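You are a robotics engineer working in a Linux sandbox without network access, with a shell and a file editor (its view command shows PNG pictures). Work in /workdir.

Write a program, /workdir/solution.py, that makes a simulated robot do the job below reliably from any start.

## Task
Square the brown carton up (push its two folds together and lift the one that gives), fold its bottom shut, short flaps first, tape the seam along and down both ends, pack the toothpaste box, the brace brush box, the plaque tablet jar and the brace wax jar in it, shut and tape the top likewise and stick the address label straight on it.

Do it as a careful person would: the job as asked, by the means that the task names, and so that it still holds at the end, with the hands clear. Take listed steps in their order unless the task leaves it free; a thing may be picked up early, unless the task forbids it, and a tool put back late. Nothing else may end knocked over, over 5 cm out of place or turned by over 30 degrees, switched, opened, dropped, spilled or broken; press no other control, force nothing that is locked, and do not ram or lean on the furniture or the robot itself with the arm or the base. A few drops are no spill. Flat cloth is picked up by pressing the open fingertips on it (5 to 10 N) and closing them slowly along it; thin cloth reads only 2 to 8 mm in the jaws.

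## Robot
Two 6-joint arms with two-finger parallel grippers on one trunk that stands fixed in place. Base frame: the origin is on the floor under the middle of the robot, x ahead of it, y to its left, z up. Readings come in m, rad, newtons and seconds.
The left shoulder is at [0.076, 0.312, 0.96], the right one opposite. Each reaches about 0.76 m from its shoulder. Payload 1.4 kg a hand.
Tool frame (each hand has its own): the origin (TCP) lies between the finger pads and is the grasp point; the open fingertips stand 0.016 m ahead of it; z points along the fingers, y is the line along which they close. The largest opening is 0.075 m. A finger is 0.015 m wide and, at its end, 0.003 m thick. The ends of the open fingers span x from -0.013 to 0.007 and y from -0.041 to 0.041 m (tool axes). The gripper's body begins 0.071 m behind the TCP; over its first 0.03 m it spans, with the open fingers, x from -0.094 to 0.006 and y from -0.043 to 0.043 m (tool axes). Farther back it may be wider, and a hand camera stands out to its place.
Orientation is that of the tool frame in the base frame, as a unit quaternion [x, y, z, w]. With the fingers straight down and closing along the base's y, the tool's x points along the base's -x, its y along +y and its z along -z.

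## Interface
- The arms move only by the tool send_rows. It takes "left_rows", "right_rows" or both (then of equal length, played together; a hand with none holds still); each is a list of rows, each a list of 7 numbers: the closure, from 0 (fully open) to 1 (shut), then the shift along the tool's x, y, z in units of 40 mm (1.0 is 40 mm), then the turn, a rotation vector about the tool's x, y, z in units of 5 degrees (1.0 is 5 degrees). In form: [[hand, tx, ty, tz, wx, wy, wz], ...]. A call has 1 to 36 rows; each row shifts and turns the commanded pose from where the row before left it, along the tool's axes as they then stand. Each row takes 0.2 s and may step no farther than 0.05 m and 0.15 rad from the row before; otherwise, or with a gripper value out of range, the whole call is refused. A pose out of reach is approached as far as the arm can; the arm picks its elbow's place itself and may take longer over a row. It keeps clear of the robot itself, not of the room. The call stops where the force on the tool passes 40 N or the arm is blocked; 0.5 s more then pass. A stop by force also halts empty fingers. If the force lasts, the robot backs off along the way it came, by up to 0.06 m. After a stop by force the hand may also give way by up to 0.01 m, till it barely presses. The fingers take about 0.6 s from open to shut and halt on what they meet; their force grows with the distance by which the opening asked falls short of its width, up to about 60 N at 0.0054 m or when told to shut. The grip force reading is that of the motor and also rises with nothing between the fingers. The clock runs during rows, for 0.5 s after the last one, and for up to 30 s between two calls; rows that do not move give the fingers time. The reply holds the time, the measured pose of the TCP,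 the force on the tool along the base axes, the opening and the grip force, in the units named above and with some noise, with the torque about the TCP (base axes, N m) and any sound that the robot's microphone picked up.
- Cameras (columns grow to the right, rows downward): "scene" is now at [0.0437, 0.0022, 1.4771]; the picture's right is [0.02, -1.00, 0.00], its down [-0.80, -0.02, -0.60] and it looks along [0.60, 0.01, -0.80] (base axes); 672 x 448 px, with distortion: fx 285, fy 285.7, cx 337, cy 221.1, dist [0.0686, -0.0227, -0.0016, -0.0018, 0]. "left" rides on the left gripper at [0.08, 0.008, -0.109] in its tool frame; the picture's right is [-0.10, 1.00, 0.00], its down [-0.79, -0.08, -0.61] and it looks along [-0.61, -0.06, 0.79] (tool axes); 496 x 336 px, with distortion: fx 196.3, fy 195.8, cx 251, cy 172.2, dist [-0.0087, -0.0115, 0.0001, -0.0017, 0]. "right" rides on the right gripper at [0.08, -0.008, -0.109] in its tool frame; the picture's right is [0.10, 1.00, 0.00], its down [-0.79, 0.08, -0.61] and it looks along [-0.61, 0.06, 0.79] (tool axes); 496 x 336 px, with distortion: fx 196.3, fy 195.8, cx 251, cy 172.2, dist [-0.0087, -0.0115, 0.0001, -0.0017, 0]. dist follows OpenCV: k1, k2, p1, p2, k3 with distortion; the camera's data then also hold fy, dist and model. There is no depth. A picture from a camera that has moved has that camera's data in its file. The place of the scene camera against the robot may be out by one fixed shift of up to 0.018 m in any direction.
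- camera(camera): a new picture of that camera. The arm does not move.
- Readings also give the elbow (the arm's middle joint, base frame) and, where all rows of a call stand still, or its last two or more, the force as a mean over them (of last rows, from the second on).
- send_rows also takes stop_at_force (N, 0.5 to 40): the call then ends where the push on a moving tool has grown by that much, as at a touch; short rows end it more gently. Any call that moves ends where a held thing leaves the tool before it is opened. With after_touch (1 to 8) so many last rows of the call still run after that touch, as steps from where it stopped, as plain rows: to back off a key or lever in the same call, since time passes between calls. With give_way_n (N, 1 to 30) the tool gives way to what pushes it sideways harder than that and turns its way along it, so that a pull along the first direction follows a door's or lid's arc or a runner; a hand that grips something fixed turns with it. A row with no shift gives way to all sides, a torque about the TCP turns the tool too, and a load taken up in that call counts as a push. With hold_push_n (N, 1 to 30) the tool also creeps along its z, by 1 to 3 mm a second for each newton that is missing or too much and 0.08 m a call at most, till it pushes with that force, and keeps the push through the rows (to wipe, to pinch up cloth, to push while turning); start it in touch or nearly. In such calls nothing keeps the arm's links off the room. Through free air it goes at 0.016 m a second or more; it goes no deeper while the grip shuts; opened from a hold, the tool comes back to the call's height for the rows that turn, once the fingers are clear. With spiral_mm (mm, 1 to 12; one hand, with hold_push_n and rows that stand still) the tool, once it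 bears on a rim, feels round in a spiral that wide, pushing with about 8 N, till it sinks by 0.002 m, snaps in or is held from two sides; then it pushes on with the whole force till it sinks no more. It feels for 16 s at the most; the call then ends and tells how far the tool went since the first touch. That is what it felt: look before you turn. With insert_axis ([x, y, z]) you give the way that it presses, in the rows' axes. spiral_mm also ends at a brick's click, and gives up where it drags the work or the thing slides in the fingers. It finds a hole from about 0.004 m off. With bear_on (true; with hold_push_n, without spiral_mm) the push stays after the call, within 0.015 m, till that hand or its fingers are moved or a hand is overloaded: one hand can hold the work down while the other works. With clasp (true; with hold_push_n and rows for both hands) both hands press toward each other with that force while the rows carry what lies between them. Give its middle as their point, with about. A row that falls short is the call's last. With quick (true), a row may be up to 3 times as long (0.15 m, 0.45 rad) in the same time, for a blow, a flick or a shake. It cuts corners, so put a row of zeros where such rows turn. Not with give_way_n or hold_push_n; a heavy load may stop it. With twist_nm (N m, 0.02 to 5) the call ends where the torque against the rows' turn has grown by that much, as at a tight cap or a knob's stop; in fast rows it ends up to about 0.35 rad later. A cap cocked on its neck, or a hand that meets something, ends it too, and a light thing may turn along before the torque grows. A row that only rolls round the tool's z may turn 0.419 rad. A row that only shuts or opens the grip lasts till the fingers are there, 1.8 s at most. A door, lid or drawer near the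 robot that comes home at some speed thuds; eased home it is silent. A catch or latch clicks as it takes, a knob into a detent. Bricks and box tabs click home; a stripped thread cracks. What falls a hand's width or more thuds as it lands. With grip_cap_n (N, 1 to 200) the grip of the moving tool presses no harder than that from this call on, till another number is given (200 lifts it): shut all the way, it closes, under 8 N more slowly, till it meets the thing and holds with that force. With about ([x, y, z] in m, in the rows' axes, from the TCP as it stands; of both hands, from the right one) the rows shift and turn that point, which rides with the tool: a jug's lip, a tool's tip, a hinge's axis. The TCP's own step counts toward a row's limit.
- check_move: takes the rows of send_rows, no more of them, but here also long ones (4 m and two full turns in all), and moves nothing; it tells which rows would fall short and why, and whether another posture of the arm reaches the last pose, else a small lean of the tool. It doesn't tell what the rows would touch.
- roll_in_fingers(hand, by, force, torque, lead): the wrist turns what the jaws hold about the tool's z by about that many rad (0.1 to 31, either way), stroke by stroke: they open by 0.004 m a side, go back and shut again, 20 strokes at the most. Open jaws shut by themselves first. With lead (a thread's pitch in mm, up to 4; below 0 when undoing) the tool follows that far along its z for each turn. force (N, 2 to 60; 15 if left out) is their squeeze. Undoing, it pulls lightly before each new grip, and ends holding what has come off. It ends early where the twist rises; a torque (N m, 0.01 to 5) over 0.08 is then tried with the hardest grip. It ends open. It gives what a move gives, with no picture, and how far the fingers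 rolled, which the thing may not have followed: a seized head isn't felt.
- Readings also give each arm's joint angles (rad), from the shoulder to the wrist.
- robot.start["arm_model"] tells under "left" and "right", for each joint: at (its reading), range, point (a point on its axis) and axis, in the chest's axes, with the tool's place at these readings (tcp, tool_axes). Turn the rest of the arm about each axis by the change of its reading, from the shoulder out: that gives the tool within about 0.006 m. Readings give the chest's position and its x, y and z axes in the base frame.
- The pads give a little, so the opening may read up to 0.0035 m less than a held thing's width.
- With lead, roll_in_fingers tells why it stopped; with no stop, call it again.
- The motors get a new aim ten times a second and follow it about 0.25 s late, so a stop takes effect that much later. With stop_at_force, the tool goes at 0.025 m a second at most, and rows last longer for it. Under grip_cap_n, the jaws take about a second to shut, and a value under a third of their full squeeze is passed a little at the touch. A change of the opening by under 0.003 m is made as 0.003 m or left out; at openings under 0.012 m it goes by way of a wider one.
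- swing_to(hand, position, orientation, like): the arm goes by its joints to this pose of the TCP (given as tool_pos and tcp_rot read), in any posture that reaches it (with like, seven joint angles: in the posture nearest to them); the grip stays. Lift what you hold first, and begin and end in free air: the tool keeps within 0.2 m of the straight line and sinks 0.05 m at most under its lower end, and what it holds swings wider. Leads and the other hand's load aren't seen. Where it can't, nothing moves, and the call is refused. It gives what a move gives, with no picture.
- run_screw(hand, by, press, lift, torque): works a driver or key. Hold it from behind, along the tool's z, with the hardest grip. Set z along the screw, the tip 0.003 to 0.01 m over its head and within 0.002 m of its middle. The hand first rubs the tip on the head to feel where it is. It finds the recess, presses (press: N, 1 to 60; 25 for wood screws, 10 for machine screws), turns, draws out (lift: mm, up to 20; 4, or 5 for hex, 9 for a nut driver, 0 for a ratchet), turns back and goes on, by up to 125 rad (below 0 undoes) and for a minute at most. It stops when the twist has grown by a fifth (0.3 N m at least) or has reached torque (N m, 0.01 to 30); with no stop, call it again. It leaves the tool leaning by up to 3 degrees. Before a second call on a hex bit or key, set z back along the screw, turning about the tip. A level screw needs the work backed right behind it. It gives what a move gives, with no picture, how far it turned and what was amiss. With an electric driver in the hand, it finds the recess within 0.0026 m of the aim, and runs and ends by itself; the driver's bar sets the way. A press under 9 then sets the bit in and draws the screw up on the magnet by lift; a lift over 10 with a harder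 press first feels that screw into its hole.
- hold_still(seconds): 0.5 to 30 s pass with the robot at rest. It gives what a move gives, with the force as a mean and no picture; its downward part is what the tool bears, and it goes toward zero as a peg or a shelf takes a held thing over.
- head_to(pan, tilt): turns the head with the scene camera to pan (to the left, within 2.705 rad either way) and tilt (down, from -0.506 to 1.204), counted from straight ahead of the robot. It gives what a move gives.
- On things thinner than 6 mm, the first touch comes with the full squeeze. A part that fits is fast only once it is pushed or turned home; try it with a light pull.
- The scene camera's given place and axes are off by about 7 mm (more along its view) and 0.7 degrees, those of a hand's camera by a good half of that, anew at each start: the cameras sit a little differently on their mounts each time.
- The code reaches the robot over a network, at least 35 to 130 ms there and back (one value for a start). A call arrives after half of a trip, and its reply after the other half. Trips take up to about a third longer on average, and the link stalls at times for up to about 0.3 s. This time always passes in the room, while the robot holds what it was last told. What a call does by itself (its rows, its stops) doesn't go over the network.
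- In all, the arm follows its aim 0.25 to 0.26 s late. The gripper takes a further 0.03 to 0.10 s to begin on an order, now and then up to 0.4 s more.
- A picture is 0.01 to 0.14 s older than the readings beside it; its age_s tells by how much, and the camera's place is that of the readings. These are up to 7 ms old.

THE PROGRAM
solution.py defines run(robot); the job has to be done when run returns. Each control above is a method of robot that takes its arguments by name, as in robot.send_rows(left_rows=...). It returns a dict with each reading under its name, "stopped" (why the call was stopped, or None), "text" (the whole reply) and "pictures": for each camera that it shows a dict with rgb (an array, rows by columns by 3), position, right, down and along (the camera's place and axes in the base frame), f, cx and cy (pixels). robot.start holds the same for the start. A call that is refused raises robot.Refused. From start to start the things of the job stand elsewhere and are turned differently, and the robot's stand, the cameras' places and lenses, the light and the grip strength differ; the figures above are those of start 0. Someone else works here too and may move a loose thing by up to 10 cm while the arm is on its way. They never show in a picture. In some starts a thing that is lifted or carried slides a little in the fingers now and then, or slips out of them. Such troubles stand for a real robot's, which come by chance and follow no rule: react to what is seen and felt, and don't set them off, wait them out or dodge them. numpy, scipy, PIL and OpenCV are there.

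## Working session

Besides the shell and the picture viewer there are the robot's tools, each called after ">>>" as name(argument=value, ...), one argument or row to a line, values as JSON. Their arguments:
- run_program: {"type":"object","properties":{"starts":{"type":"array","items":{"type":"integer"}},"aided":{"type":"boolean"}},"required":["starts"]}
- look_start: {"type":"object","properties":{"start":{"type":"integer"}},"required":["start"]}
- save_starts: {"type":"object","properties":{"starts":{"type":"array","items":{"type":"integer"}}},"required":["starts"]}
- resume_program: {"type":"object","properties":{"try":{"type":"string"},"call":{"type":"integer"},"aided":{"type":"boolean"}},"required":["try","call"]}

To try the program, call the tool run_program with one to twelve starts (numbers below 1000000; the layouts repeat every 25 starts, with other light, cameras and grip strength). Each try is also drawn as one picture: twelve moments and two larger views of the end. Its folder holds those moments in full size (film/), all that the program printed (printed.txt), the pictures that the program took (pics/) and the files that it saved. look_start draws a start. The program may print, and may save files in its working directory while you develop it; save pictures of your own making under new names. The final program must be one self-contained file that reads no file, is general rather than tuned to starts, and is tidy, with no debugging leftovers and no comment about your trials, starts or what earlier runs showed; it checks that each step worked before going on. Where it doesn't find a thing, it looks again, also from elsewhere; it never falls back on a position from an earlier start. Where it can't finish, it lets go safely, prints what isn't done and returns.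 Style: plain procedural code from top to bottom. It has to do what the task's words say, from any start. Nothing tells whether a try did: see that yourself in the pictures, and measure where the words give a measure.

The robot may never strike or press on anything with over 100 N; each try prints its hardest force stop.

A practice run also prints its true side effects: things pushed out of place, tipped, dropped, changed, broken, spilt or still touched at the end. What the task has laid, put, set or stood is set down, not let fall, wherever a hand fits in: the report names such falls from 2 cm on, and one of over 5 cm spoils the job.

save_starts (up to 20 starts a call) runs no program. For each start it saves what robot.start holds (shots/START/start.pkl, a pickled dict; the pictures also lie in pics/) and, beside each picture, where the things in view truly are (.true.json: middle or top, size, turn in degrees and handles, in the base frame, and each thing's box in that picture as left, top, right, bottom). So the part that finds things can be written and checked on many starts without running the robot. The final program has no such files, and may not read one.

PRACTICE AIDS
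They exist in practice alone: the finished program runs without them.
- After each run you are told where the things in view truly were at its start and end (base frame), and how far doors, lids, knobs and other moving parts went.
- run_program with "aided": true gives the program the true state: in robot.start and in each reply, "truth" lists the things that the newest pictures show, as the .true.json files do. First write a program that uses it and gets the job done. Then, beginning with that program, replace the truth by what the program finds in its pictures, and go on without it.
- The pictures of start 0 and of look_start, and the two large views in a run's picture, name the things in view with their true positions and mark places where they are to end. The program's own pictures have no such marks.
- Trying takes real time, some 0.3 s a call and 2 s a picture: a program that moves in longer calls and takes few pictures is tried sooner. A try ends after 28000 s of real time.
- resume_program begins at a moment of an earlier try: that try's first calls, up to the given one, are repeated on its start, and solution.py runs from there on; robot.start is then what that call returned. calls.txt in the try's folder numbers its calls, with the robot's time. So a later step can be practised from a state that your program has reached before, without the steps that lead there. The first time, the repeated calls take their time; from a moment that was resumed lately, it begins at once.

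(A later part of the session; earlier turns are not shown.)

```bash
cd /workdir && wc -l dev/core.py dev/job.py && cat dev/eg.py && cat dev/core.py
```

```text
   555 dev/core.py
  1518 dev/job.py
  2073 total
def main():
    global grip, overhang
    S.reply = S.robot.start
    real = grip; weak = [0, 0, 0, 1, 0, 1]; stop = [1, 1, 1]; oh = overhang
    def grip(side, gap, cap=200, wait=3, thing=None):
        if thing == "item" and weak and weak.pop(0): cap, wait = 2.5, 20
        real(side, gap, cap, wait, thing)
    def overhang(*a):
        if stop and stop.pop(): raise Trouble("test")
        return oh(*a)
    for k in range(3):
        try: pack(ITEMS[0])
        except Trouble as t: say("CYCLE", t); let_go()
    for item in ITEMS:
        attempt(lambda: pack(item)); mark(item.name)
"""Square up a flat carton, tape its bottom, pack it, tape its top and label it.

Poses are (position, rotation matrix) in a calibrated frame in which the table top is level.
The carton's own axes are v (across the seam), u (along the seam) and w (toward the flaps being worked).
"""
import re
from contextlib import suppress
from types import SimpleNamespace

import cv2
import numpy as np
from scipy.linalg import block_diag
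from scipy.ndimage import gaussian_filter1d, map_coordinates, maximum_filter1d, uniform_filter1d
from scipy.optimize import least_squares
from scipy.spatial.transform import Rotation

S = SimpleNamespace()
SIDES = ("left", "right")
TABLE = 0.74
JAWS = 0.075
TIP = 0.016


class Trouble(Exception):
    """A step did not work out."""


def require(condition, what):
    if not condition:
        raise Trouble(what)


# ---------------------------------------------------------------- geometry

def V(*values):
    return np.array(values, float)


X, Y, Z = np.eye(3)
DOWN = np.diag([-1.0, 1.0, -1.0])


def size(v):
    return float(np.linalg.norm(v))


def unit(v):
    return np.asarray(v, float) / size(v)


def sin(degrees):
    return np.sin(np.radians(degrees))


def cos(degrees):
    return np.cos(np.radians(degrees))


def heading(v):
    return float(np.degrees(np.arctan2(v[1], v[0])))


def wrap(degrees, period=360):
    return (degrees + period / 2) % period - period / 2


def rot(axis, degrees):
    K = np.array([[0, -axis[2], axis[1]], [axis[2], 0, -axis[0]], [-axis[1], axis[0], 0]])
    return np.eye(3) + sin(degrees) * K + (1 - cos(degrees)) * K @ K


def rz(degrees):
    return rot(Z, degrees)


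def turned(vector):
    return Rotation.from_rotvec(vector, degrees=True).as_matrix()


def turn_of(R):
    return Rotation.from_matrix(R).as_rotvec(degrees=True)


def lean(azimuth, tilt, roll=0):
    """Fingers down, then tilted to point toward the azimuth, then rolled about themselves."""
    return rz(azimuth) @ rot(Y, -tilt) @ DOWN @ rz(roll)


def on_table(p, height=0.0):
    return V(p[0], p[1], TABLE + height)


def between(a, b, share, pivot):
    """A pose part way from a to b, such that the tool's point pivot goes straight."""
    R = a[1] @ turned(share * turn_of(a[1].T @ b[1]))
    return (1 - share) * (a[0] + a[1] @ pivot) + share * (b[0] + b[1] @ pivot) - R @ pivot, R


# ---------------------------------------------------------------- the arms' kinematics

LIMITS = np.array([[-148, 173], [-88, 118], [24, 175], [-88, 88], [2, 178], [-118, 118]])
STIFFNESS = np.radians([80, 80, 80, 10, 10, 10])
MIRROR = {"left": -1, "right": 1}
UPPER_ARM, FOREARM, ELBOW_KINK = 0.264, 0.2523, 13.76


def joints(side, p, R):
    """Joint angles in degrees that put the TCP at this pose."""
    s = MIRROR[side]
    wrist = p - 0.1663 * R[:, 2] - 0.044 * R[:, 0] - V(0.06, -0.3 * s, 0.96)
    azimuth = heading(wrist)
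    ahead, normal = rz(azimuth).T[:2]
    pitch = wrap(heading([R[:, 2] @ ahead, -R[2, 2]]) - 65) + 65
    below = np.cross(normal, ahead * cos(pitch) - Z * sin(pitch))
    a, b = wrist @ ahead - 0.02 - 0.074 * cos(pitch), wrist[2] + 0.074 * sin(pitch)
    bend = np.degrees(np.arccos(np.clip((a * a + b * b - UPPER_ARM ** 2 - FOREARM ** 2) / (2 * UPPER_ARM * FOREARM), -1, 1)))
    shoulder = heading([b, a]) - heading([UPPER_ARM + FOREARM * cos(bend), FOREARM * sin(bend)])
    elbow = bend + ELBOW_KINK
    return V(s * azimuth, shoulder, elbow, pitch + 90 - shoulder - elbow,
             90 - s * np.degrees(np.arcsin(np.clip(R[:, 2] @ normal, -1, 1))),
             s * heading([R[:, 0] @ below, R[:, 0] @ np.cross(R[:, 2], below)]))


def links(side, q):
    """TCP position, TCP rotation, and a point on and the direction of each joint's axis."""
    s = MIRROR[side]
    A1 = rz(s * q[0])
    A2 = A1 @ rot(Y, q[1])
    A3 = A2 @ rot(Y, q[2] - 90)
    A4 = A3 @ rot(Y, q[3])
    A5 = A4 @ rz(s * (90 - q[4]))
    R = A5 @ rot(X, s * q[5]) @ rot(Y, 90)
    points = np.cumsum([V(0.06, -0.3 * s, 0.96), A1 @ V(0.02, 0, 0), A2 @ V(0, 0, UPPER_ARM),
                        A3 @ V(0.245, 0, 0.06), A4 @ V(0.074, 0, 0), np.zeros(3)], axis=0)
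    axes = np.array([s * Z, A1[:, 1], A1[:, 1], A1[:, 1], -s * A4[:, 2], s * A5[:, 0]])
    return points[-1] + R @ V(0.044, 0, 0.1663), R, points, axes


def bent(side, p, R, change):
    """The pose after the joints have turned by a further small change."""
    q = joints(side, p, R)
    (a, A), (b, B) = links(side, q)[:2], links(side, q + change)[:2]
    return p + b - a, B @ A.T @ R


# The calibration vector: shift and turn of the scene camera, then for each arm its joint offsets,
# the shift of its foot, and shift and turn of its camera. What is known of the thing in view follows.
FIRST = {"left": 6, "right": 21}
DOUBT = np.r_[[0.009] * 3, [0.5] * 3, np.tile(np.r_[[0.25] * 3, [2.2] * 3, [0.006] * 3, [0.0035] * 3, [0.22] * 3], 2)]
N = len(DOUBT)


def true_pose(side, p, R, x=None):
    x = (S.x if x is None else x)[FIRST[side]:]
    p, R = bent(side, p, R, x[:6])
    return p + x[6:9], R


def motor_pose(side, p, R):
    x = S.x[FIRST[side]:]
    return bent(side, p - x[6:9], R, -x[:6])


def room(side, p, R):
    """Degrees left to the nearest joint limit, with nearness to the robot's trunk counted likewise."""
    p, R = motor_pose(side, p, R)
    q = joints(side, p, R)
    camera, back, forearm = p + R @ V(0.088, 0, -0.118), p + R @ V(-0.094, 0, -0.085), links(side, q)[2][3]
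    parts = (camera, 0.18, 0.88), (back, 0.205, 0.9), (forearm, 0.21, 0.92), (forearm, 0.17, 0.96)
    trunk = min(max(point[0] - ahead, point[2] - above) for point, ahead, above in parts)
    return min((q - LIMITS[:, 0]).min(), (LIMITS[:, 1] - q).min(), 500 * trunk)


def reachable(side, p, R):
    """This pose, or else the one that keeps the working point's place and leans as little as the joints' limits need."""
    def misfit(q):
        a, A = links(side, q)[:2]
        return np.r_[2000 * (a - p + (A - R) @ S.pivot[side]), turn_of(R.T @ A)]

    q, (low, high) = joints(side, p, R), (LIMITS + [2, -2]).T
    if (low <= q).all() and (q <= high).all():
        return p, R
    return links(side, least_squares(misfit, np.clip(q, low + 1, high - 1), bounds=(low, high), max_nfev=30).x)[:2]


def loaded(side, p, R, *loads):
    """The aim at which the soft arm stands at (p, R) while it exerts the (force, point) loads."""
    points, axes = links(side, joints(side, p, R))[2:]
    torque = sum(np.cross(axes, point - points) @ force for force, point in loads)
    return bent(side, p, R, torque / STIFFNESS)


def at(side, point, R, force=None, gap=None):
    """A way point with the fingertips at a point, pushing with a force, and the jaws this far apart."""
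    p = point - R[:, 2] * TIP
    if force is not None:
        p, R = loaded(side, p, R, (V(*force), point))
    return p, R, gap


# ---------------------------------------------------------------- moving

REST = {side: (V(0.24, -0.46 * s, 1.0), rz(-35 * s) @ DOWN) for side, s in MIRROR.items()}


def read_pose(side):
    return V(*S.reply[side + "_tool_pos"]), Rotation.from_quat(S.reply[side + "_tcp_rot"]).as_matrix()


def pose(side):
    return true_pose(side, *read_pose(side))


def aim(side):
    return true_pose(side, *S.aim[side])


def tips(side):
    p, R = pose(side)
    return p + R[:, 2] * TIP


def opening(side):
    return S.reply[side + "_gripper_width"]


def short_steps(paths):
    """The paths with further poses put in wherever a step is longer than a row may be."""
    now, steps = dict(S.aim), {side: [] for side in paths}
    for stage in zip(*paths.values()):
        count = 1 + int(max(max(size(p - now[side][0]) / 0.048, size(turn_of(now[side][1].T @ R)) / 8.4)
                            for side, (p, R, _) in zip(paths, stage)))
        for side, (p, R, gap) in zip(paths, stage):
            steps[side] += [(*between(now[side], (p, R), k / count, np.zeros(3)), gap) for k in range(1, count + 1)]
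            now[side] = p, R
    return steps


def play(paths, excuses=3, **options):
    """Send equally long paths of (position, rotation, gap), as the motors reckon them, for one or both hands.

    The path goes on after a row that fell a little short, and after empty fingers have brushed something.
    """
    paths = short_steps(paths)
    for first in range(0, max(map(len, paths.values())), 36):
        rows, ends = {}, {}
        for side, path in paths.items():
            p, R = S.aim[side]
            rows[side + "_rows"] = []
            for q, Q, gap in path[first:first + 36]:
                row = [1 - gap / JAWS, *(R.T @ (q - p) / 0.04), *(turn_of(R.T @ Q) / 5)]
                rows[side + "_rows"].append([float(value) for value in row])
                p, R = q, Q
            ends[side] = (p, R), gap
        try:
            S.reply = S.robot.send_rows(**rows, **options)
        except S.robot.Refused as reason:
            raise Trouble(f"a move was refused ({reason})")
        text, stopped = S.reply["text"], S.reply["stopped"]
        S.heard += re.findall(r"\b(rip|snap)\b", text)
        cut = stopped or ("out of reach" in text and "out of reach")
        for side, (end, gap) in ends.items():
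            S.aim[side], S.gap[side] = read_pose(side) if cut else end, gap
        if cut:
            short = re.search(r"row (\d+) \(.*short by ([\d.]+) m", text)
            emptied = re.search(r"row (\d+) \((\w+) hand\): the held thing left", cut)
            if excuses and short and not stopped and float(short[2]) < 0.015:
                done = int(short[1])
            elif excuses and emptied and not S.held[emptied[2]]:
                done = int(emptied[1]) - 1
            else:
                if emptied and opening(emptied[2]) < 0.015:
                    S.held[emptied[2]] = None
                raise Trouble(f"a move was cut short ({cut})")
            return play({side: path[first + done:] or path[-1:] for side, path in paths.items()}, excuses - 1, **options)


def travel(ways, leg, wait, options):
    """Lead the hands through their way points together; leg says how one leads to the next. Jaws that hold a thing stay shut."""
    ways = {side: way if isinstance(way, list) else [way] for side, way in ways.items() if way is not None}
    now = {side: (*aim(side), S.gap[side]) for side in ways}
    paths = {side: [] for side in ways}
    for i in range(max(map(len, ways.values()))):
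        legs = {}
        for side, way in ways.items():
            goal = (*way[min(i, len(way) - 1)][:2 if S.held[side] else 3], None)
            goal = tuple(old if new is None else new for old, new in zip(now[side], goal))
            legs[side], now[side] = leg(side, now[side], goal), goal
        count = max(int(steps) + 1 for steps, _ in legs.values())
        for side, (_, place) in legs.items():
            poses = [reachable(side, *motor_pose(side, *place(k / count))) for k in range(1, count + 1)]
            paths[side] += [(p, R, now[side][2]) for p, R in poses]
    play({side: path + path[-1:] * wait for side, path in paths.items()}, **options)


def go(left=None, right=None, step=0.04, turn=7.0, wait=0, **options):
    """Straight lines of each hand's working point, by at most step metres and turn degrees a row."""
    def leg(side, a, b):
        pivot = S.pivot[side]
        shift = max(size(b[0] + b[1] @ pivot - a[0] - a[1] @ pivot), size(b[0] - a[0]))
        return max(shift / step, size(turn_of(a[1].T @ b[1])) / turn), lambda f: between(a, b, f, pivot)
    travel({"left": left, "right": right}, leg, wait, options)


def swing(left=None, right=None, wait=0, **options):
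    """Straight lines in joint space, for long ways through free air."""
    def leg(side, a, b):
        q, r = joints(side, *a[:2]), joints(side, *b[:2])
        way = [links(side, q + f * (r - q))[:2] for f in np.linspace(0, 1, 9)]
        steps = max(max(size(n[0] - m[0]) / 0.043, size(turn_of(m[1].T @ n[1])) / 7.5) for m, n in zip(way, way[1:]))
        return 8 * steps, lambda f: b[:2] if f == 1 else links(side, q + f * (r - q))[:2]
    travel({"left": left, "right": right}, leg, wait, options)


def grip(side, gap, cap=200, wait=3, thing=None):
    """Move the jaws alone, and note what they hold from now on."""
    S.held[side] = None
    try:
        go(**{side: (*aim(side), gap)}, wait=wait, grip_cap_n=cap)
    finally:
        S.held[side] = thing


def rest(*sides, height=0.985):
    """Straight up out of the work, then out of the scene camera's view. There the readings keep the summed rows from drifting."""
    ways = {}
    for side in sides or SIDES:
        p, R = aim(side)
        if size(p - REST[side][0]) > 0.02:
            high = [V(p[0], p[1], z) for z in np.arange(p[2], height, 0.02) if room(side, V(p[0], p[1], z), R) > 0]
            ways[side] = [(high[-1] if high else p, R), REST[side]]
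    if ways:
        swing(**ways)
    for side in ways:
        S.aim[side] = between(S.aim[side], read_pose(side), 0.3, np.zeros(3))


# ---------------------------------------------------------------- seeing

def camera_pose(name, picture, x):
    p, R = V(*picture["position"]), np.array([picture["right"], picture["down"], picture["along"]], float).T
    if name == "scene":
        return p + x[:3], turned(x[3:6]) @ R
    offset, mount = S.mount[name]
    R = R @ mount.T
    p, R = true_pose(name, p - R @ offset, R, x)
    x = x[FIRST[name]:]
    return p + R @ (offset + x[9:12]), R @ turned(x[12:15]) @ mount


def develop(name, picture):
    """The undistorted picture with its camera's calibrated pose. Its log colours make shading additive."""
    K = np.array([[picture["f"], 0, picture["cx"]], [0, picture["fy"], picture["cy"]], [0, 0, 1]])
    rgb = cv2.undistort(np.ascontiguousarray(picture["rgb"]), K, np.array(picture["dist"], float))
    p, R = camera_pose(name, picture, S.x)
    return SimpleNamespace(name=name, picture=picture, rgb=rgb, log=np.log(rgb.astype(np.float32) + 8), K=K, p=p, R=R)


def look(name):
    return develop(name, S.robot.camera(camera=name)["pictures"][name])


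def pixels(view, points, camera=None):
    p, R = camera or (view.p, view.R)
    q = (points - p) @ R @ view.K.T
    return q[..., :2] / np.maximum(q[..., 2:], 1e-3)


def hidden(eye, points, quads):
    origin, a, b = quads[:, 0], quads[:, 1] - quads[:, 0], quads[:, 3] - quads[:, 0]
    normal, rays = np.cross(a, b), points - eye
    t = ((origin - eye) * normal).sum(1) / (rays @ normal.T + 1e-12)
    hit = eye + t[..., None] * rays[:, None] - origin
    s, r = (hit * a).sum(2) / (a * a).sum(1), (hit * b).sum(2) / (b * b).sum(1)
    before = (t > 0) & ((1 - t) * np.linalg.norm(rays, axis=1)[:, None] > 0.004)
    return (before & (abs(s - 0.5) < 0.52) & (abs(r - 0.5) < 0.52)).any(1)


def outline(view, shape, z, spacing):
    """Samples on the visible edges: a function giving their pixels for any z, and their normals."""
    def camera(z):
        return view.p + z[:3], turned(z[3:6]) @ view.R

    def edges(z):
        quads = shape(z[6:])
        return quads.reshape(-1, 3), np.roll(quads, -1, 1).reshape(-1, 3)

    def place(z, ahead=0.0):
        a, b = edges(z)
        return pixels(view, a[i] + (f + ahead) * (b - a)[i], camera(z))

    (a, b), (eye, R) = edges(z), camera(z)
    counts = np.linalg.norm(a - b, axis=1) * view.K[0, 0] / np.linalg.norm((a + b) / 2 - eye, axis=1) / spacing
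    counts = np.clip(counts, 1, 40).astype(int)
    i, f = np.repeat(np.arange(len(a)), counts), np.concatenate([(np.arange(k) + 0.5) / k for k in counts])[:, None]
    points, uv = a[i] + f * (b - a)[i], place(z)
    keep = ~hidden(eye, points, shape(z[6:])) & ((points - eye) @ R[:, 2] > 0.03)
    keep &= (uv > 2).all(1) & (uv < V(*view.log.shape[1::-1]) - 3).all(1)
    i, f, uv = i[keep], f[keep], uv[keep]
    keep = ~np.triu(np.linalg.norm(uv[:, None] - uv, axis=2) < 0.6 * spacing, 1).any(0)
    i, f = i[keep], f[keep]
    along = place(z, 0.01) - place(z)
    return place, along[:, ::-1] * [1, -1] / np.linalg.norm(along, axis=1)[:, None]


def edge_strength(view, uv, normal, reach, brown):
    """Edge strength at each half pixel along each sample's normal, and where a gripper hides it."""
    across, along = np.arange(-reach - 6, reach + 6.1, 0.5), np.arange(-4, 5)
    grid = uv[:, None, None] + across[:, None, None] * normal[:, None, None] + along[:, None] * (normal[:, ::-1] * [1, -1])[:, None, None]
    colour = cv2.remap(view.log, grid.reshape(len(uv), -1, 2).astype(np.float32), None, cv2.INTER_LINEAR, borderValue=(2, 2, 2))
    colour = colour.reshape(len(uv), len(across), len(along), 3).mean(2)
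    light, warmth = colour.mean(2), colour[..., 0] - colour[..., 2]
    both = np.stack([light, 2 * warmth], 2)
    steps = 2 * (gaussian_filter1d(both, 2, 1, order=1) - gaussian_filter1d(both, 5, 1, order=1))
    lines = 3.5 * gaussian_filter1d(both, 2.2, 1, order=2)
    e = np.sqrt((steps ** 2 + lines ** 2).sum(2))
    e = e / (e + 1.5 * uniform_filter1d(np.minimum(e, 0.03), 41, 1) + 0.004)
    e = e ** 3 * (e >= maximum_filter1d(e, 7, 1))
    dark = maximum_filter1d((warmth < 0.2) & (light < 4.4), 11, 1) & brown
    if brown:
        e = np.where(dark, 0.012, e * maximum_filter1d((warmth > 0.25) & (warmth < 1.0), 15, 1))
    return e[:, 12:-12], dark[:, 12:-12]


def fit(view, shape, mean, covariance, brown=True):
    """Match a shape's edges to a picture.

    The unknowns z are a shift and a turn of the camera followed by the shape's parameters. Many guesses
    drawn from their prior climb to the nearest edges together and the best one is refined.
    """
    root, n = np.linalg.cholesky(covariance), len(mean)
    y, random = np.zeros(n), np.random.default_rng(0)
    for spread, blurs in ((1, (10, 7, 5, 3.5, 2.5, 2, 2)), (0.25, (5, 3.5, 2.5, 2, 1.5)), (0.05, (2, 1.5, 1.5))):
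        z = mean + root @ y
        place, normal = outline(view, shape, z, 3.5 if view.name == "scene" else 6)
        if len(normal) < 15:
            return SimpleNamespace(z=mean, covariance=covariance, score=0, share=0, count=0)
        uv = place(z)
        J = np.stack([((place(z + 0.05 * column) - uv) * normal).sum(1) / 0.05 for column in root.T], 1)
        JJ = (J[:, :, None] * J[:, None]).reshape(len(J), -1)
        reach = int(min(2.5 * spread * np.median(np.linalg.norm(J, axis=1)) + 6, 60))
        strength, dark = edge_strength(view, uv, normal, reach, brown)
        offsets, rows = np.arange(strength.shape[1]) / 2 - reach, np.arange(len(uv))
        count = int(300 * spread)
        guesses = spread * random.normal(size=(count, n)) * random.uniform(0.2, 1.2, (count, 1))
        for blur in blurs:
            mass, moment = (2.5 * blur * gaussian_filter1d(t, blur, 1, mode="constant") for t in (strength, strength * offsets))
            for _ in range(3):
                k = np.clip(np.rint(2 * (guesses @ J.T + reach)).astype(int), 0, len(offsets) - 1)
                near = mass[rows, k]
                weight = 1.2 * near / (near + 0.1) / blur ** 2
                information = (weight @ JJ).reshape(-1, n, n) + np.eye(n)
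                pull = (weight * moment[rows, k] / (near + 1e-9)) @ J - y
                guesses = np.linalg.solve(information, pull[..., None])[..., 0]
        scores = 0.3 * np.log(1 + near / 0.1).sum(1) - ((guesses + y) ** 2).sum(1) / 2
        best = np.argmax(scores)
        y = y + guesses[best]
    seen = ~dark[rows, k[best]]
    hits = int((near[best] > 0.12)[seen].sum())
    return SimpleNamespace(z=mean + root @ y, covariance=root @ np.linalg.solve(information[best], root.T),
                           score=scores[best], share=hits / max(seen.sum(), 1), count=hits)


def follow(doubt):
    """Begin to estimate a new thing whose parameters are zero within these doubts."""
    S.x = np.r_[S.x[:N], np.zeros(len(doubt))]
    S.P = block_diag(S.P[:N, :N], np.diag(np.square(doubt)))


def sight(view, shape, brown=True):
    """Fit the followed thing in a view. The result's x and P are what the estimate would become (a Kalman step)."""
    view.p, view.R = camera_pose(view.name, view.picture, S.x)
    H = block_diag(np.zeros((6, N)), np.eye(len(S.x) - N))
    for k in range(N):
        p, R = camera_pose(view.name, view.picture, S.x + 0.1 * DOUBT[k] * (np.arange(len(S.x)) == k))
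        H[:6, k] = np.r_[p - view.p, turn_of(R @ view.R.T)] / (0.1 * DOUBT[k])
    noise = np.r_[[0.001] * 3, [0.05] * 3] if view.name == "scene" else np.r_[[0.0015] * 3, [0.25] * 3]
    prior = H @ S.P @ H.T + np.diag(np.r_[noise, np.full(len(S.x) - N, 1e-5)] ** 2)
    mean = np.r_[np.zeros(6), S.x[N:]]
    result = fit(view, shape, mean, prior, brown)
    gain = np.linalg.solve(prior, H @ S.P).T
    result.x, result.P = S.x + gain @ (result.z - mean), S.P - gain @ (prior - result.covariance) @ gain.T
    return result


def believe(result):
    S.x, S.P = result.x, (result.P + result.P.T) / 2


def begin(robot):
    S.robot, S.reply, S.heard, S.taped = robot, robot.start, [], False
    S.x, S.P = np.zeros(N), np.diag(DOUBT ** 2)
    S.aim = {side: read_pose(side) for side in SIDES}
    S.gap, S.held = dict.fromkeys(SIDES, JAWS), dict.fromkeys(SIDES)
    S.pivot = {side: TIP * Z for side in SIDES}
    S.mount, S.tint, S.home = {}, {}, None
    S.box = carton(V(0.45, 0.03), 0, 178, lying=True)
    for side in SIDES:
        (p, R), picture = S.aim[side], robot.start["pictures"][side]
        axes = Rotation.from_matrix(np.array([picture["right"], picture["down"], picture["along"]], float).T).as_matrix()
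        S.mount[side] = R.T @ (V(*picture["position"]) - p), R.T @ axes


# ---------------------------------------------------------------- the carton's shape

WIDTH, LENGTH, BOARD = 0.14, 0.2, 0.0035
HINGE = (0.0505, 0.0467)
FLAP = (0.0705, 0.072)


def panels(skew, upper, lower):
    """Middle planes of walls and flaps in the carton's axes. upper: angles of the far, left, near and right flap."""
    a, b = WIDTH / 2 * V(sin(skew), cos(skew), 0), LENGTH / 2 * Y
    corners, quads = [a - b, a + b, b - a, -a - b], []
    for i in range(4):
        edge = unit(corners[(i + 1) % 4] - corners[i])
        inward, half = V(-edge[1], edge[0], 0), HINGE[i % 2] * Z
        p, q = corners[i] - inward * BOARD / 2, corners[(i + 1) % 4] - inward * BOARD / 2
        quads.append([p - half, q - half, q + half, p + half])
        p, q = p + 0.002 * edge, q - 0.002 * edge
        for sign, angle in ((1, upper[i]), (-1, lower)):
            flap = FLAP[i % 2] * (sign * Z * cos(angle) + inward * sin(angle))
            quads.append([p + sign * half, q + sign * half, q + sign * half + flap, p + sign * half + flap])
    return np.array(quads)


def changed(box, t):
    """The carton with its place, yaw, skew and flap angles changed by t."""
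    return SimpleNamespace(c=box.c + V(t[0], t[1], 0), yaw=box.yaw + t[2], skew=box.skew + t[3],
                           upper=box.upper + t[4:8], lower=box.lower, lying=box.lying)


def carton_quads(box):
    """box.c is the middle of the face that it rests on."""
    quads = panels(box.skew, box.upper, box.lower)
    if box.lying:
        quads = (quads - quads[6].mean(0)) @ rot(Y, -90).T + Z * BOARD / 2
    else:
        quads = quads + Z * (HINGE[0] + (BOARD / 2 if box.lower else FLAP[0]))
    return quads @ rz(box.yaw).T + box.c


def carton(c, yaw, skew, upper=(0, 0, 0, 0), lower=0, lying=False):
    return SimpleNamespace(c=on_table(c), yaw=yaw, skew=skew, upper=V(*upper), lower=lower, lying=lying)


def shape_of(box):
    """The panels whose edges show, as a function of the changes t. Of a shut top only the rim shows."""
    def quads(t):
        panel = carton_quads(changed(box, t))
        if box.upper.min() < 80:
            return panel
        walls = panel[::3] + V(0, 0, 1, 1)[:, None] * Z * (HINGE[0] + BOARD - V(*HINGE, *HINGE))[:, None, None]
        return np.r_[walls, panel[2::3][:0 if box.lower else 4], walls[None, :, 3]]
    return quads
```

```bash
cd /workdir && grep -n "^def \|^[A-Z_]* = " dev/job.py
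```

```text
3:def within(box, v, u, height):
8:def relative(box, point):
12:def outside(points, box, half=(0.0735, 0.1035)):
19:def sample(view, points):
26:def faces(box):
33:def unevenness(view, points):
42:def likely_places(view, box, reach, turn):
53:def expect(box, place=0.012, yaw=4.0, skew=2.0, flaps=3.0):
59:def accept(result):
64:def find_carton(*guesses, reach=0.12, turn=20, **doubts):
81:def glance(side, view=None):
90:def facing(target, R, distance):
95:def correct(measure, measured, doubt):
102:def calibrate_mount(side, views):
122:def calibrate():
143:COLOURS = {
155:CELL = 0.0015
158:def coloured(view, colour, points=None):
164:def colour_map(view, colour, height, middle, half):
171:def morphed(mask, operation, width):
175:def patch(view, colour, height, sides, near, reach, join=0.005, yaw=0):
192:def wheel(pitch):
198:def gun_marks(side, pitch):
217:def by_handle(view, gun):
223:def see_gun(view, near, reach):
238:def survey():
249:def plan():
261:GRASPS = {"plain": (V(0.018, 0, -0.002), lean(0, 20)), "reversed": (V(0.047, 0, -0.002), lean(0, 20, 180)),
263:SHOULDER = V(0.06, -0.3, TABLE)
266:def hub(gun):
271:def lying(gun, lift=0.0):
276:def holding(roller, G, force=(0, 0, 0), carried=1.0, grasp=None):
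283:def held_gun():
288:def find_gun():
300:def grip_gun(way, cap=200):
320:def take_gun(way):
326:def aloft(place):
332:def lift_gun():
336:def lay_gun(place, low=False):
346:def leeway(gun):
358:def move_gun(way, place):
375:def parking_place():
390:def clearance(p, R):
397:def lane():
402:def easiest(poses, pointing, leans=()):
412:def back_off():
419:def tow_gun():
437:def topple_gun():
462:def draw_gun():
488:def turn_gun_over():
512:def next_move(gun):
536:def park_gun():
566:def put_gun_back():
575:def slide(points, goals, turns, force):
592:def drag(box, c, yaw, spots, turns, force):
601:def make_room():
619:RAISING = ((26, 14, 0, 19.5), (32, 11, 0, 19.5), (45, 8, 0, 19.5), (58, 6, 0, 23), (70, 5, 0, 27), (80, 4.5, 0, 31),
621:OVERBENDING = ((105, 3, 8.5, 31), (115, 1, 7.5, 31), (125, 0, 6.5, 31), (133, 0, 6, 31), (139, 0, 6, 31))
624:def square_up():
672:def pinching(slant, pitch):
677:def stand_up():
705:def variant(**changes):
709:def best_angle(views, box, flap):
719:def recheck(guess, *doubtful, reach=0.05, **doubts):
738:LEVER = 0.054
741:def crease(box, flap):
748:def leading(R, out, angle, gap):
754:def on_flap(side, flap, R, angle, reach, push=0.0, clear=0.0, inward=0.0, lift=0.0, gap=0.0, lead=0.0):
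767:def felt(side, flap, near):
775:def toward(flap, tilt, roll=0):
780:def break_crease(side, flap, R, gap, push, brace):
797:def break_short_creases():
822:def fold_short_flaps():
840:def turn_carton():
868:def along_seam(tilt):
873:def over_far_flap(outward):
878:def fold_near_flap():
901:def fold_far_flap():
933:def on_top(v, u, height=0.0):
938:def rolling(u, height, pitch, along=0.0, down=0.0, v=0.0):
945:def aside():
950:def straddle(height, down=0.0, back=0.0):
955:def steady(height, down=0.0, v=0.05):
960:def rips():
965:def seat_gun():
993:def shut_long_flaps():
1005:def tape_first_end(push):
1024:def tape_seam(push):
1035:def tape_second_end(push):
1050:def cut_tape():
1064:def tail(side, R):
1079:def check_tape():
1086:def tape():
1113:def bring_round(c, yaw):
1125:def tumble():
1152:def article(name, colour, sides, off_middle, dip, place, hand):
1158:ITEMS = (article("toothpaste box", "blue", (0.125, 0.036, 0.03), 0.038, 8, (-0.035, -0.016, 0.040), (0, 0)),
1162:SQUARE = np.array([(-0.5, -0.5), (0.5, -0.5), (0.5, 0.5), (-0.5, 0.5)])
1163:DISC = np.array([(cos(a) / 2, sin(a) / 2) for a in range(0, 360, 20)])
1166:def postures(item):
1175:def match_item(view, item, middle, sides, foot, top, yaw):
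1193:def see_item(view, item, near, reach):
1207:def eased(side, point, R, axis=None):
1217:def approach(item, lying, before=None):
1229:def locate(item):
1246:def over_item(lying, lift, shift=0.0):
1252:def pick(item, lying):
1271:def look_at_load(item, lying):
1283:def overhang(view, item, lying):
1291:def put_in(item, lying):
1312:def packed(item):
1321:def pack(item):
1334:def see_label(view, height, near, reach, yaw=0, colour="white"):
1348:def pinch_at(point, yaw, pitch, gap=None, offset=np.zeros(3), twist=0):
1354:def take_label():
1382:def seen_from(view, point, A):
1387:def stick_label():
1424:def check_label():
1435:def let_go():
1462:def attempt(step, *states, flaps=()):
1477:def shut_and_tape():
1485:def run(robot):
```

```bash
cd /workdir && sed -n 1,260p dev/job.py
```

```text
def within(box, v, u, height):
    """A point given by its place over the carton's footprint and its height over the table."""
    return box.c + rz(box.yaw) @ V(v, u, height)


def relative(box, point):
    return (point - box.c) @ rz(box.yaw)


def outside(points, box, half=(0.0735, 0.1035)):
    """How far points lie from a rectangle on the table, by default the footprint of the standing carton."""
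    return np.linalg.norm(np.maximum(abs(relative(box, points))[..., :2] - half, 0), axis=-1)


# ---------------------------------------------------------------- finding the carton, and calibrating on it

def sample(view, points):
    """Log colours at these points of the room."""
    uv = pixels(view, points).astype(np.float32)
    colours = cv2.remap(view.log, uv.reshape(-1, uv.shape[-2], 2), None, cv2.INTER_LINEAR)
    return colours.reshape(*uv.shape[:-1], 3)


def faces(box):
    """Points spread over the carton's panels."""
    quads, shares = carton_quads(box), np.linspace(0.08, 0.92, 4)
    return np.concatenate([quads[:, 0] + a * (quads[:, 1] - quads[:, 0]) + b * (quads[:, 3] - quads[:, 0])
                           for a in shares for b in shares])


def unevenness(view, points):
    """How far the colours at these points are from being one and the same brown, or tape."""
    colours = sample(view, points)
    warmth = colours[..., 0] - colours[..., 2]
    middle = np.median(warmth, axis=-1)
    off = warmth - middle[..., None]
    return np.where(S.taped & (off > 0.28), 0, np.minimum(abs(off), 0.1)).mean(-1) + (abs(middle - 0.65) > 0.35)


def likely_places(view, box, reach, turn):
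    """Places around the expected one at which the carton's outline would hold the most even brown."""
    steps = np.arange(-reach, reach + 0.001, 0.012)
    shifts = np.array([V(x, y, 0) for x in steps for y in steps])
    points, ranked = faces(box) - box.c, []
    for yaw in np.arange(-turn, turn + 1, 5):
        uneven = unevenness(view, box.c + shifts[:, None] + points @ rz(yaw).T)
        ranked.append((uneven.min(), *shifts[uneven.argmin(), :2], yaw))
    return [changed(box, np.r_[t[1:], np.zeros(5)]) for t in sorted(ranked)[:4]]


def expect(box, place=0.012, yaw=4.0, skew=2.0, flaps=3.0):
    """Follow the carton anew from this guess, with these doubts."""
    S.box = S.guess = box
    follow(np.r_[place, place, yaw, skew, np.broadcast_to(flaps, 4)])


def accept(result):
    believe(result)
    S.box = changed(S.guess, S.x[N:])


def find_carton(*guesses, reach=0.12, turn=20, **doubts):
    """With the arms out of the way, search the scene picture for the carton in any of the guessed states."""
    rest()
    view, results = look("scene"), []
    for box in [box for guess in guesses for box in [guess] + likely_places(view, guess, reach, turn)]:
        expect(box, **doubts)
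        result = sight(view, shape_of(box))
        view.p, view.R = camera_pose("scene", view.picture, result.x)
        results.append((result.score - 800 * unevenness(view, faces(changed(box, result.x[N:]))), result, box))
    _, result, box = max(results, key=lambda entry: entry[0]); say("  scene", [f"{e[0]:.0f}/{e[1].score:.0f}" for e in results], f"{result.share:.2f}")
    require(result.share > 0.3, "the carton is not to be seen")
    expect(box, **doubts)
    accept(result)
    S.view = develop("scene", view.picture)
    return S.box


def glance(side, view=None):
    """Improve what is known of the carton and of this arm from its camera. Tells whether the carton was there."""
    result = sight(view or look(side), shape_of(S.guess))
    there = result.count * result.share > 7
    if there:
        accept(result)
    return there


def facing(target, R, distance):
    """The pose from which a hand's camera has the target just above its fingertips."""
    return target - distance * unit(R @ V(-0.36, 0, 1)) - R @ V(0.08, 0, -0.109), R, JAWS


def correct(measure, measured, doubt):
    """A Kalman step for a direct measurement."""
    H = np.array([(measure(S.x + step) - measure(S.x)) / 1e-4 for step in 1e-4 * np.eye(len(S.x))]).T
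    gain = np.linalg.solve(H @ S.P @ H.T + doubt ** 2 * np.eye(len(H)), H @ S.P).T
    believe(SimpleNamespace(x=S.x + gain @ (measured - measure(S.x)), P=S.P - gain @ H @ S.P))


def calibrate_mount(side, views):
    """Place a hand's camera by its open fingertips, the only dark things that all its views share."""
    def expected(x):
        (offset, mount), x = S.mount[side], x[FIRST[side]:]
        corners = np.array([V(0.005, y, TIP) for y in (-0.039, 0.039)])
        return pixels(views[0], corners, (offset + x[9:12], turned(x[12:15]) @ mount)).ravel()

    light, found = np.max([view.rgb[..., 0] for view in views], axis=0).astype(np.float32), []
    for u, v in np.rint(expected(S.x)).astype(int).reshape(2, 2):
        patch = cv2.resize(light[v - 18:v + 22, u - 22:u + 22], None, fx=4, fy=4, interpolation=cv2.INTER_CUBIC)
        dark = patch < (np.percentile(patch, 4) + np.percentile(patch[:40], 30)) / 2
        labels = cv2.connectedComponents(dark.astype(np.uint8))[1]
        rows, columns = np.nonzero(labels == np.bincount(labels[-8:][dark[-8:]], minlength=2).argmax())
        top = rows < rows.min() + 5
        found += [u - 22 + (columns[top].mean() - 1.5) / 4, v - 18 + (rows.min() - 2) / 4]
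    error = found - expected(S.x)
    if abs(error).max() < 17 and abs(error[1] - error[3]) < 3.5:
        correct(expected, V(*found), 0.7)


def calibrate():
    """Find the flat carton, then learn each arm's joint offsets from three views of it."""
    S.x, S.P = np.zeros(N), np.diag(DOUBT ** 2)
    box = find_carton(S.box, reach=0.2, turn=30, skew=0.2, flaps=0.3)
    S.tint["scene"] = np.median(sample(S.view, faces(box)), axis=0)
    for side, s in MIRROR.items():
        views = []
        for azimuth, tilt, roll in ((40, 22, 0), (65, 30, 75), (45, 25, -65)):
            swing(**{side: facing(within(box, 0, -0.07, 0), lean(azimuth * s, tilt, roll * s), 0.32)}, wait=1)
            views.append(look(side))
        rest(side)
        calibrate_mount(side, views)
        require(sum(glance(side, view) for view in views) > 1, "the carton was not to be seen from the hand")
        S.tint[side] = np.median([np.median(sample(view, faces(S.box)[::2]), axis=0) for view in views], axis=0)
    box = S.box
    require(size(find_carton(box, skew=0.2, flaps=0.3).c - box.c) < 0.008, "the carton has moved")


# ---------------------------------------------------------------- finding the other things by their colours

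# Each test takes red over green, green over blue and lightness, all as logarithms and relative to the carton.
COLOURS = {
    "red": lambda a, b, light: (a > 0.42) & (b < 0.12),
    "orange": lambda a, b, light: (a > 0.1) & (a < 0.5) & (b > 0.25),
    "purple": lambda a, b, light: (a > -0.1) & (b < -0.6),
    "green": lambda a, b, light: (a < -0.42) & (b > -0.22),
    "blue": lambda a, b, light: (a < -0.27) & (b < -0.48) & (b < 0.6 * a - 0.1),
    "dark": lambda a, b, light: (b < -0.25) & (a > -0.5) & (light < -0.25),
    "white": lambda a, b, light: (b < -0.15) & (light > 0.28),
    "pale": lambda a, b, light: (b < -0.15) & (light > -0.15),
    "grey": lambda a, b, light: (abs(a + 0.2) < 0.13) & (abs(b + 0.31) < 0.15),
    "not wood": lambda a, b, light: b < -0.15,
}
CELL = 0.0015


def coloured(view, colour, points=None):
    """Which of these points of the room, or else which pixels, show the colour."""
    c = (view.log if points is None else sample(view, points)) - S.tint[view.name]
    return COLOURS[colour](c[..., 0] - c[..., 1], c[..., 1] - c[..., 2], c.mean(-1)) & (c.mean(-1) > -2.5)


def colour_map(view, colour, height, middle, half):
    """Where a level square shows the colour, with x along the columns, and the place of its first cell."""
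    xs, ys = middle[:2, None] + np.arange(-half, half, CELL)
    points = np.stack(np.broadcast_arrays(xs, ys[:, None], TABLE + height), -1)
    return coloured(view, colour, points).astype(np.uint8), points[0, 0, :2]


def morphed(mask, operation, width):
    return cv2.morphologyEx(mask, operation, cv2.getStructuringElement(cv2.MORPH_ELLIPSE, (int(width / CELL) | 1,) * 2))


def patch(view, colour, height, sides, near, reach, join=0.005, yaw=0):
    """The patch of a colour, this high over the table and near a place and yaw, whose sides are most like those given."""
    mask, origin = colour_map(view, colour, height, near, reach + sides[0])
    for operation, width in ((cv2.MORPH_OPEN, 0.004), (cv2.MORPH_CLOSE, join), (cv2.MORPH_OPEN, min(sides[1] / 4, 0.018))):
        mask = morphed(mask, operation, width)
        contours = cv2.findContours(mask, cv2.RETR_EXTERNAL, cv2.CHAIN_APPROX_NONE)[0]
        cv2.drawContours(mask, contours, -1, 1, cv2.FILLED)
    found = []
    for contour in contours:
        corners = cv2.boxPoints(cv2.minAreaRect(contour)) * CELL + origin
        short, long = sorted(corners[[0, 2]] - corners[1], key=size)
        misfit = max(abs(size(long) - sides[0]), abs(size(short) - sides[1])) / (0.012 + 0.12 * sides[0])
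        if misfit < 1 and size(corners.mean(0) - near[:2]) < reach:
            found.append(SimpleNamespace(c=on_table(corners.mean(0)), yaw=yaw + wrap(heading(long) - yaw, 180), misfit=misfit))
    return min(found, key=lambda thing: thing.misfit, default=None)


def wheel(pitch):
    """From the table under the middle of its handle to the middle of its roll, for a gun on its edge; and the handle's height."""
    ahead, _, up = rot(Y, pitch) @ V(HUB[0], 0, -0.024)
    return V(ahead, 0, 0.055), 0.055 - up


def gun_marks(side, pitch):
    """Groups of points on the gun, each with its colour and weight. Upside down, a side plate covers the roll."""
    handle = [V(x, 0, 0.038) for x in np.linspace(-0.06, 0.015 if side < 0 else 0.04, 8)]
    around = [V(x, y, 0.035) for x in (-0.06, -0.02, 0.02) for y in (-0.03, 0.03)] + [V(-0.085, 0, 0.035)] * 2
    rim = [HUB + V(0.048 * cos(a), 0.048 * sin(a), 0.048) for a in range(-15, 196, 30)]
    core = [HUB + V(0.025 * cos(a), 0.025 * sin(a), 0.055) for a in range(0, 360, 45)]
    plate = [V(x, y, 0.058) for x in (0.07, 0.11, 0.15) for y in (-0.018, 0.018)] + [V(0.18, -0.012, 0.065), V(0.205, -0.03, 0.065)]
    head = [(rim, "orange", 1), (rim, "red", 0.5), (core, "red", 0.25)]
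    if side < 0:
        head = [(plate, "grey", 1), (rim[2:6], "grey", -1), (around, "grey", -0.5), (rim[2:6], "orange", 0.25)]
    if side == 0:
        middle, height = wheel(pitch)
        roller = [V(ROLLER[0], y, 0.07) for y in (-0.012, 0, 0.012)]
        handle, around, roller = ((points - 0.038 * Z) @ rot(Y, pitch).T + height * Z for points in (handle, around, roller))
        tread = [middle + V(0.04 * sin(a), y, 0.04 * cos(a)) for a in range(-60, 61, 20) for y in (0, 0.015)]
        head = [(tread, "orange", 0.75), (tread, "red", -1), (tread, "grey", -1), (roller, "orange", 0.35)]
    return [(points * V(1, side or 1, 1), colour, weight) for points, colour, weight in [(handle, "red", 1), (around, "red", -1), *head]]


def by_handle(view, gun):
    """The lying gun placed exactly by its handle, if that is about where it is expected."""
    handle = gun.side and patch(view, "red", 0.025 + 0.004 * gun.side, (0.133, 0.03), gun.c, 0.035, yaw=gun.yaw)
    return handle and SimpleNamespace(c=handle.c, yaw=handle.yaw, side=gun.side)


def see_gun(view, near, reach):
    """The gun, by the middle of its handle. Its yaw points to the roller; its side is -1 upside down and 0 on its edge."""
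    found = [SimpleNamespace(score=0)]
    for side, pitch in ((1, 0), (-1, 0), (0, -21), (0, 48), (0, -3), (0, 25)):
        marks = gun_marks(side, pitch)
        mask, origin = colour_map(view, "red", marks[0][0][:, 2].mean(), near, reach)
        cells = np.argwhere(morphed(mask, cv2.MORPH_OPEN, 0.012)[::3, ::3])
        places = np.c_[origin + 3 * CELL * cells[:, ::-1], np.full(len(cells), TABLE)]
        for yaw in range(-180, 180, 3) if len(places) else ():
            scores = sum(weight * coloured(view, colour, places[:, None] + points @ rz(yaw).T).mean(1) for points, colour, weight in marks)
            found.append(SimpleNamespace(c=places[scores == scores.max()].mean(0), yaw=yaw, side=side, pitch=pitch, score=scores.max()))
    gun = max(found, key=lambda gun: gun.score); say("  gun", view.name, gun.score and (mm(gun.c[:2]), gun.yaw, gun.side, gun.pitch), [round(max([g.score for g in found[1:] if (g.side, g.pitch) == k] + [0]), 2) for k in ((1, 0), (-1, 0), (0, -21), (0, 48))])
    return (by_handle(view, gun) or gun) if gun.score > 1.6 else None


def survey():
    """Note where the tray, the gun, the label feeder and the table's front edge are."""
    view, c = look("scene"), S.box.c
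    S.tray = patch(view, "not wood", 0.008, (0.282, 0.172), c + 0.24 * Y, 0.2)
    S.gun = see_gun(view, c - 0.33 * Y, 0.3)
    S.feeder = patch(view, "dark", 0.0375, (0.16, 0.155), c - 0.48 * Y, 0.25, join=0.012)
    require(S.tray and S.gun and S.feeder, "the tray, the tape gun and the label feeder are not all to be seen")
    line = on_table(S.tray.c) - np.arange(0.15, 0.3, CELL)[:, None] * X
    S.front = line[coloured(view, "not wood", line).argmax(), 0]


def plan():
    """Choose where the carton is squared up, where it is stood and packed, where it is taped, and where the gun waits."""
    S.spot = on_table(V(max(0.39, S.tray.c[0] - 0.1), S.tray.c[1] - 0.245))
    S.stand = on_table(V(max(0.42, S.tray.c[0] - 0.11), min(S.spot[1], 0.03)))
    S.bench = carton(V(min(S.tray.c[0] + 0.045, 0.465), min(S.tray.c[1] - 0.25, 0.02)), 54, 90)
    S.parking = parking_place(); say("park", mm(S.parking.c), round(S.parking.yaw))


# ---------------------------------------------------------------- the tape gun

# Places in the gun's axes, from the middle of its handle: x toward the roller, y toward the roll, z up as it lies.
ROLLER, HUB, WEIGHT = V(0.233, -0.032, 0), V(0.122, 0.03, 0), V(0.112, 0.016, -0.004)
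```

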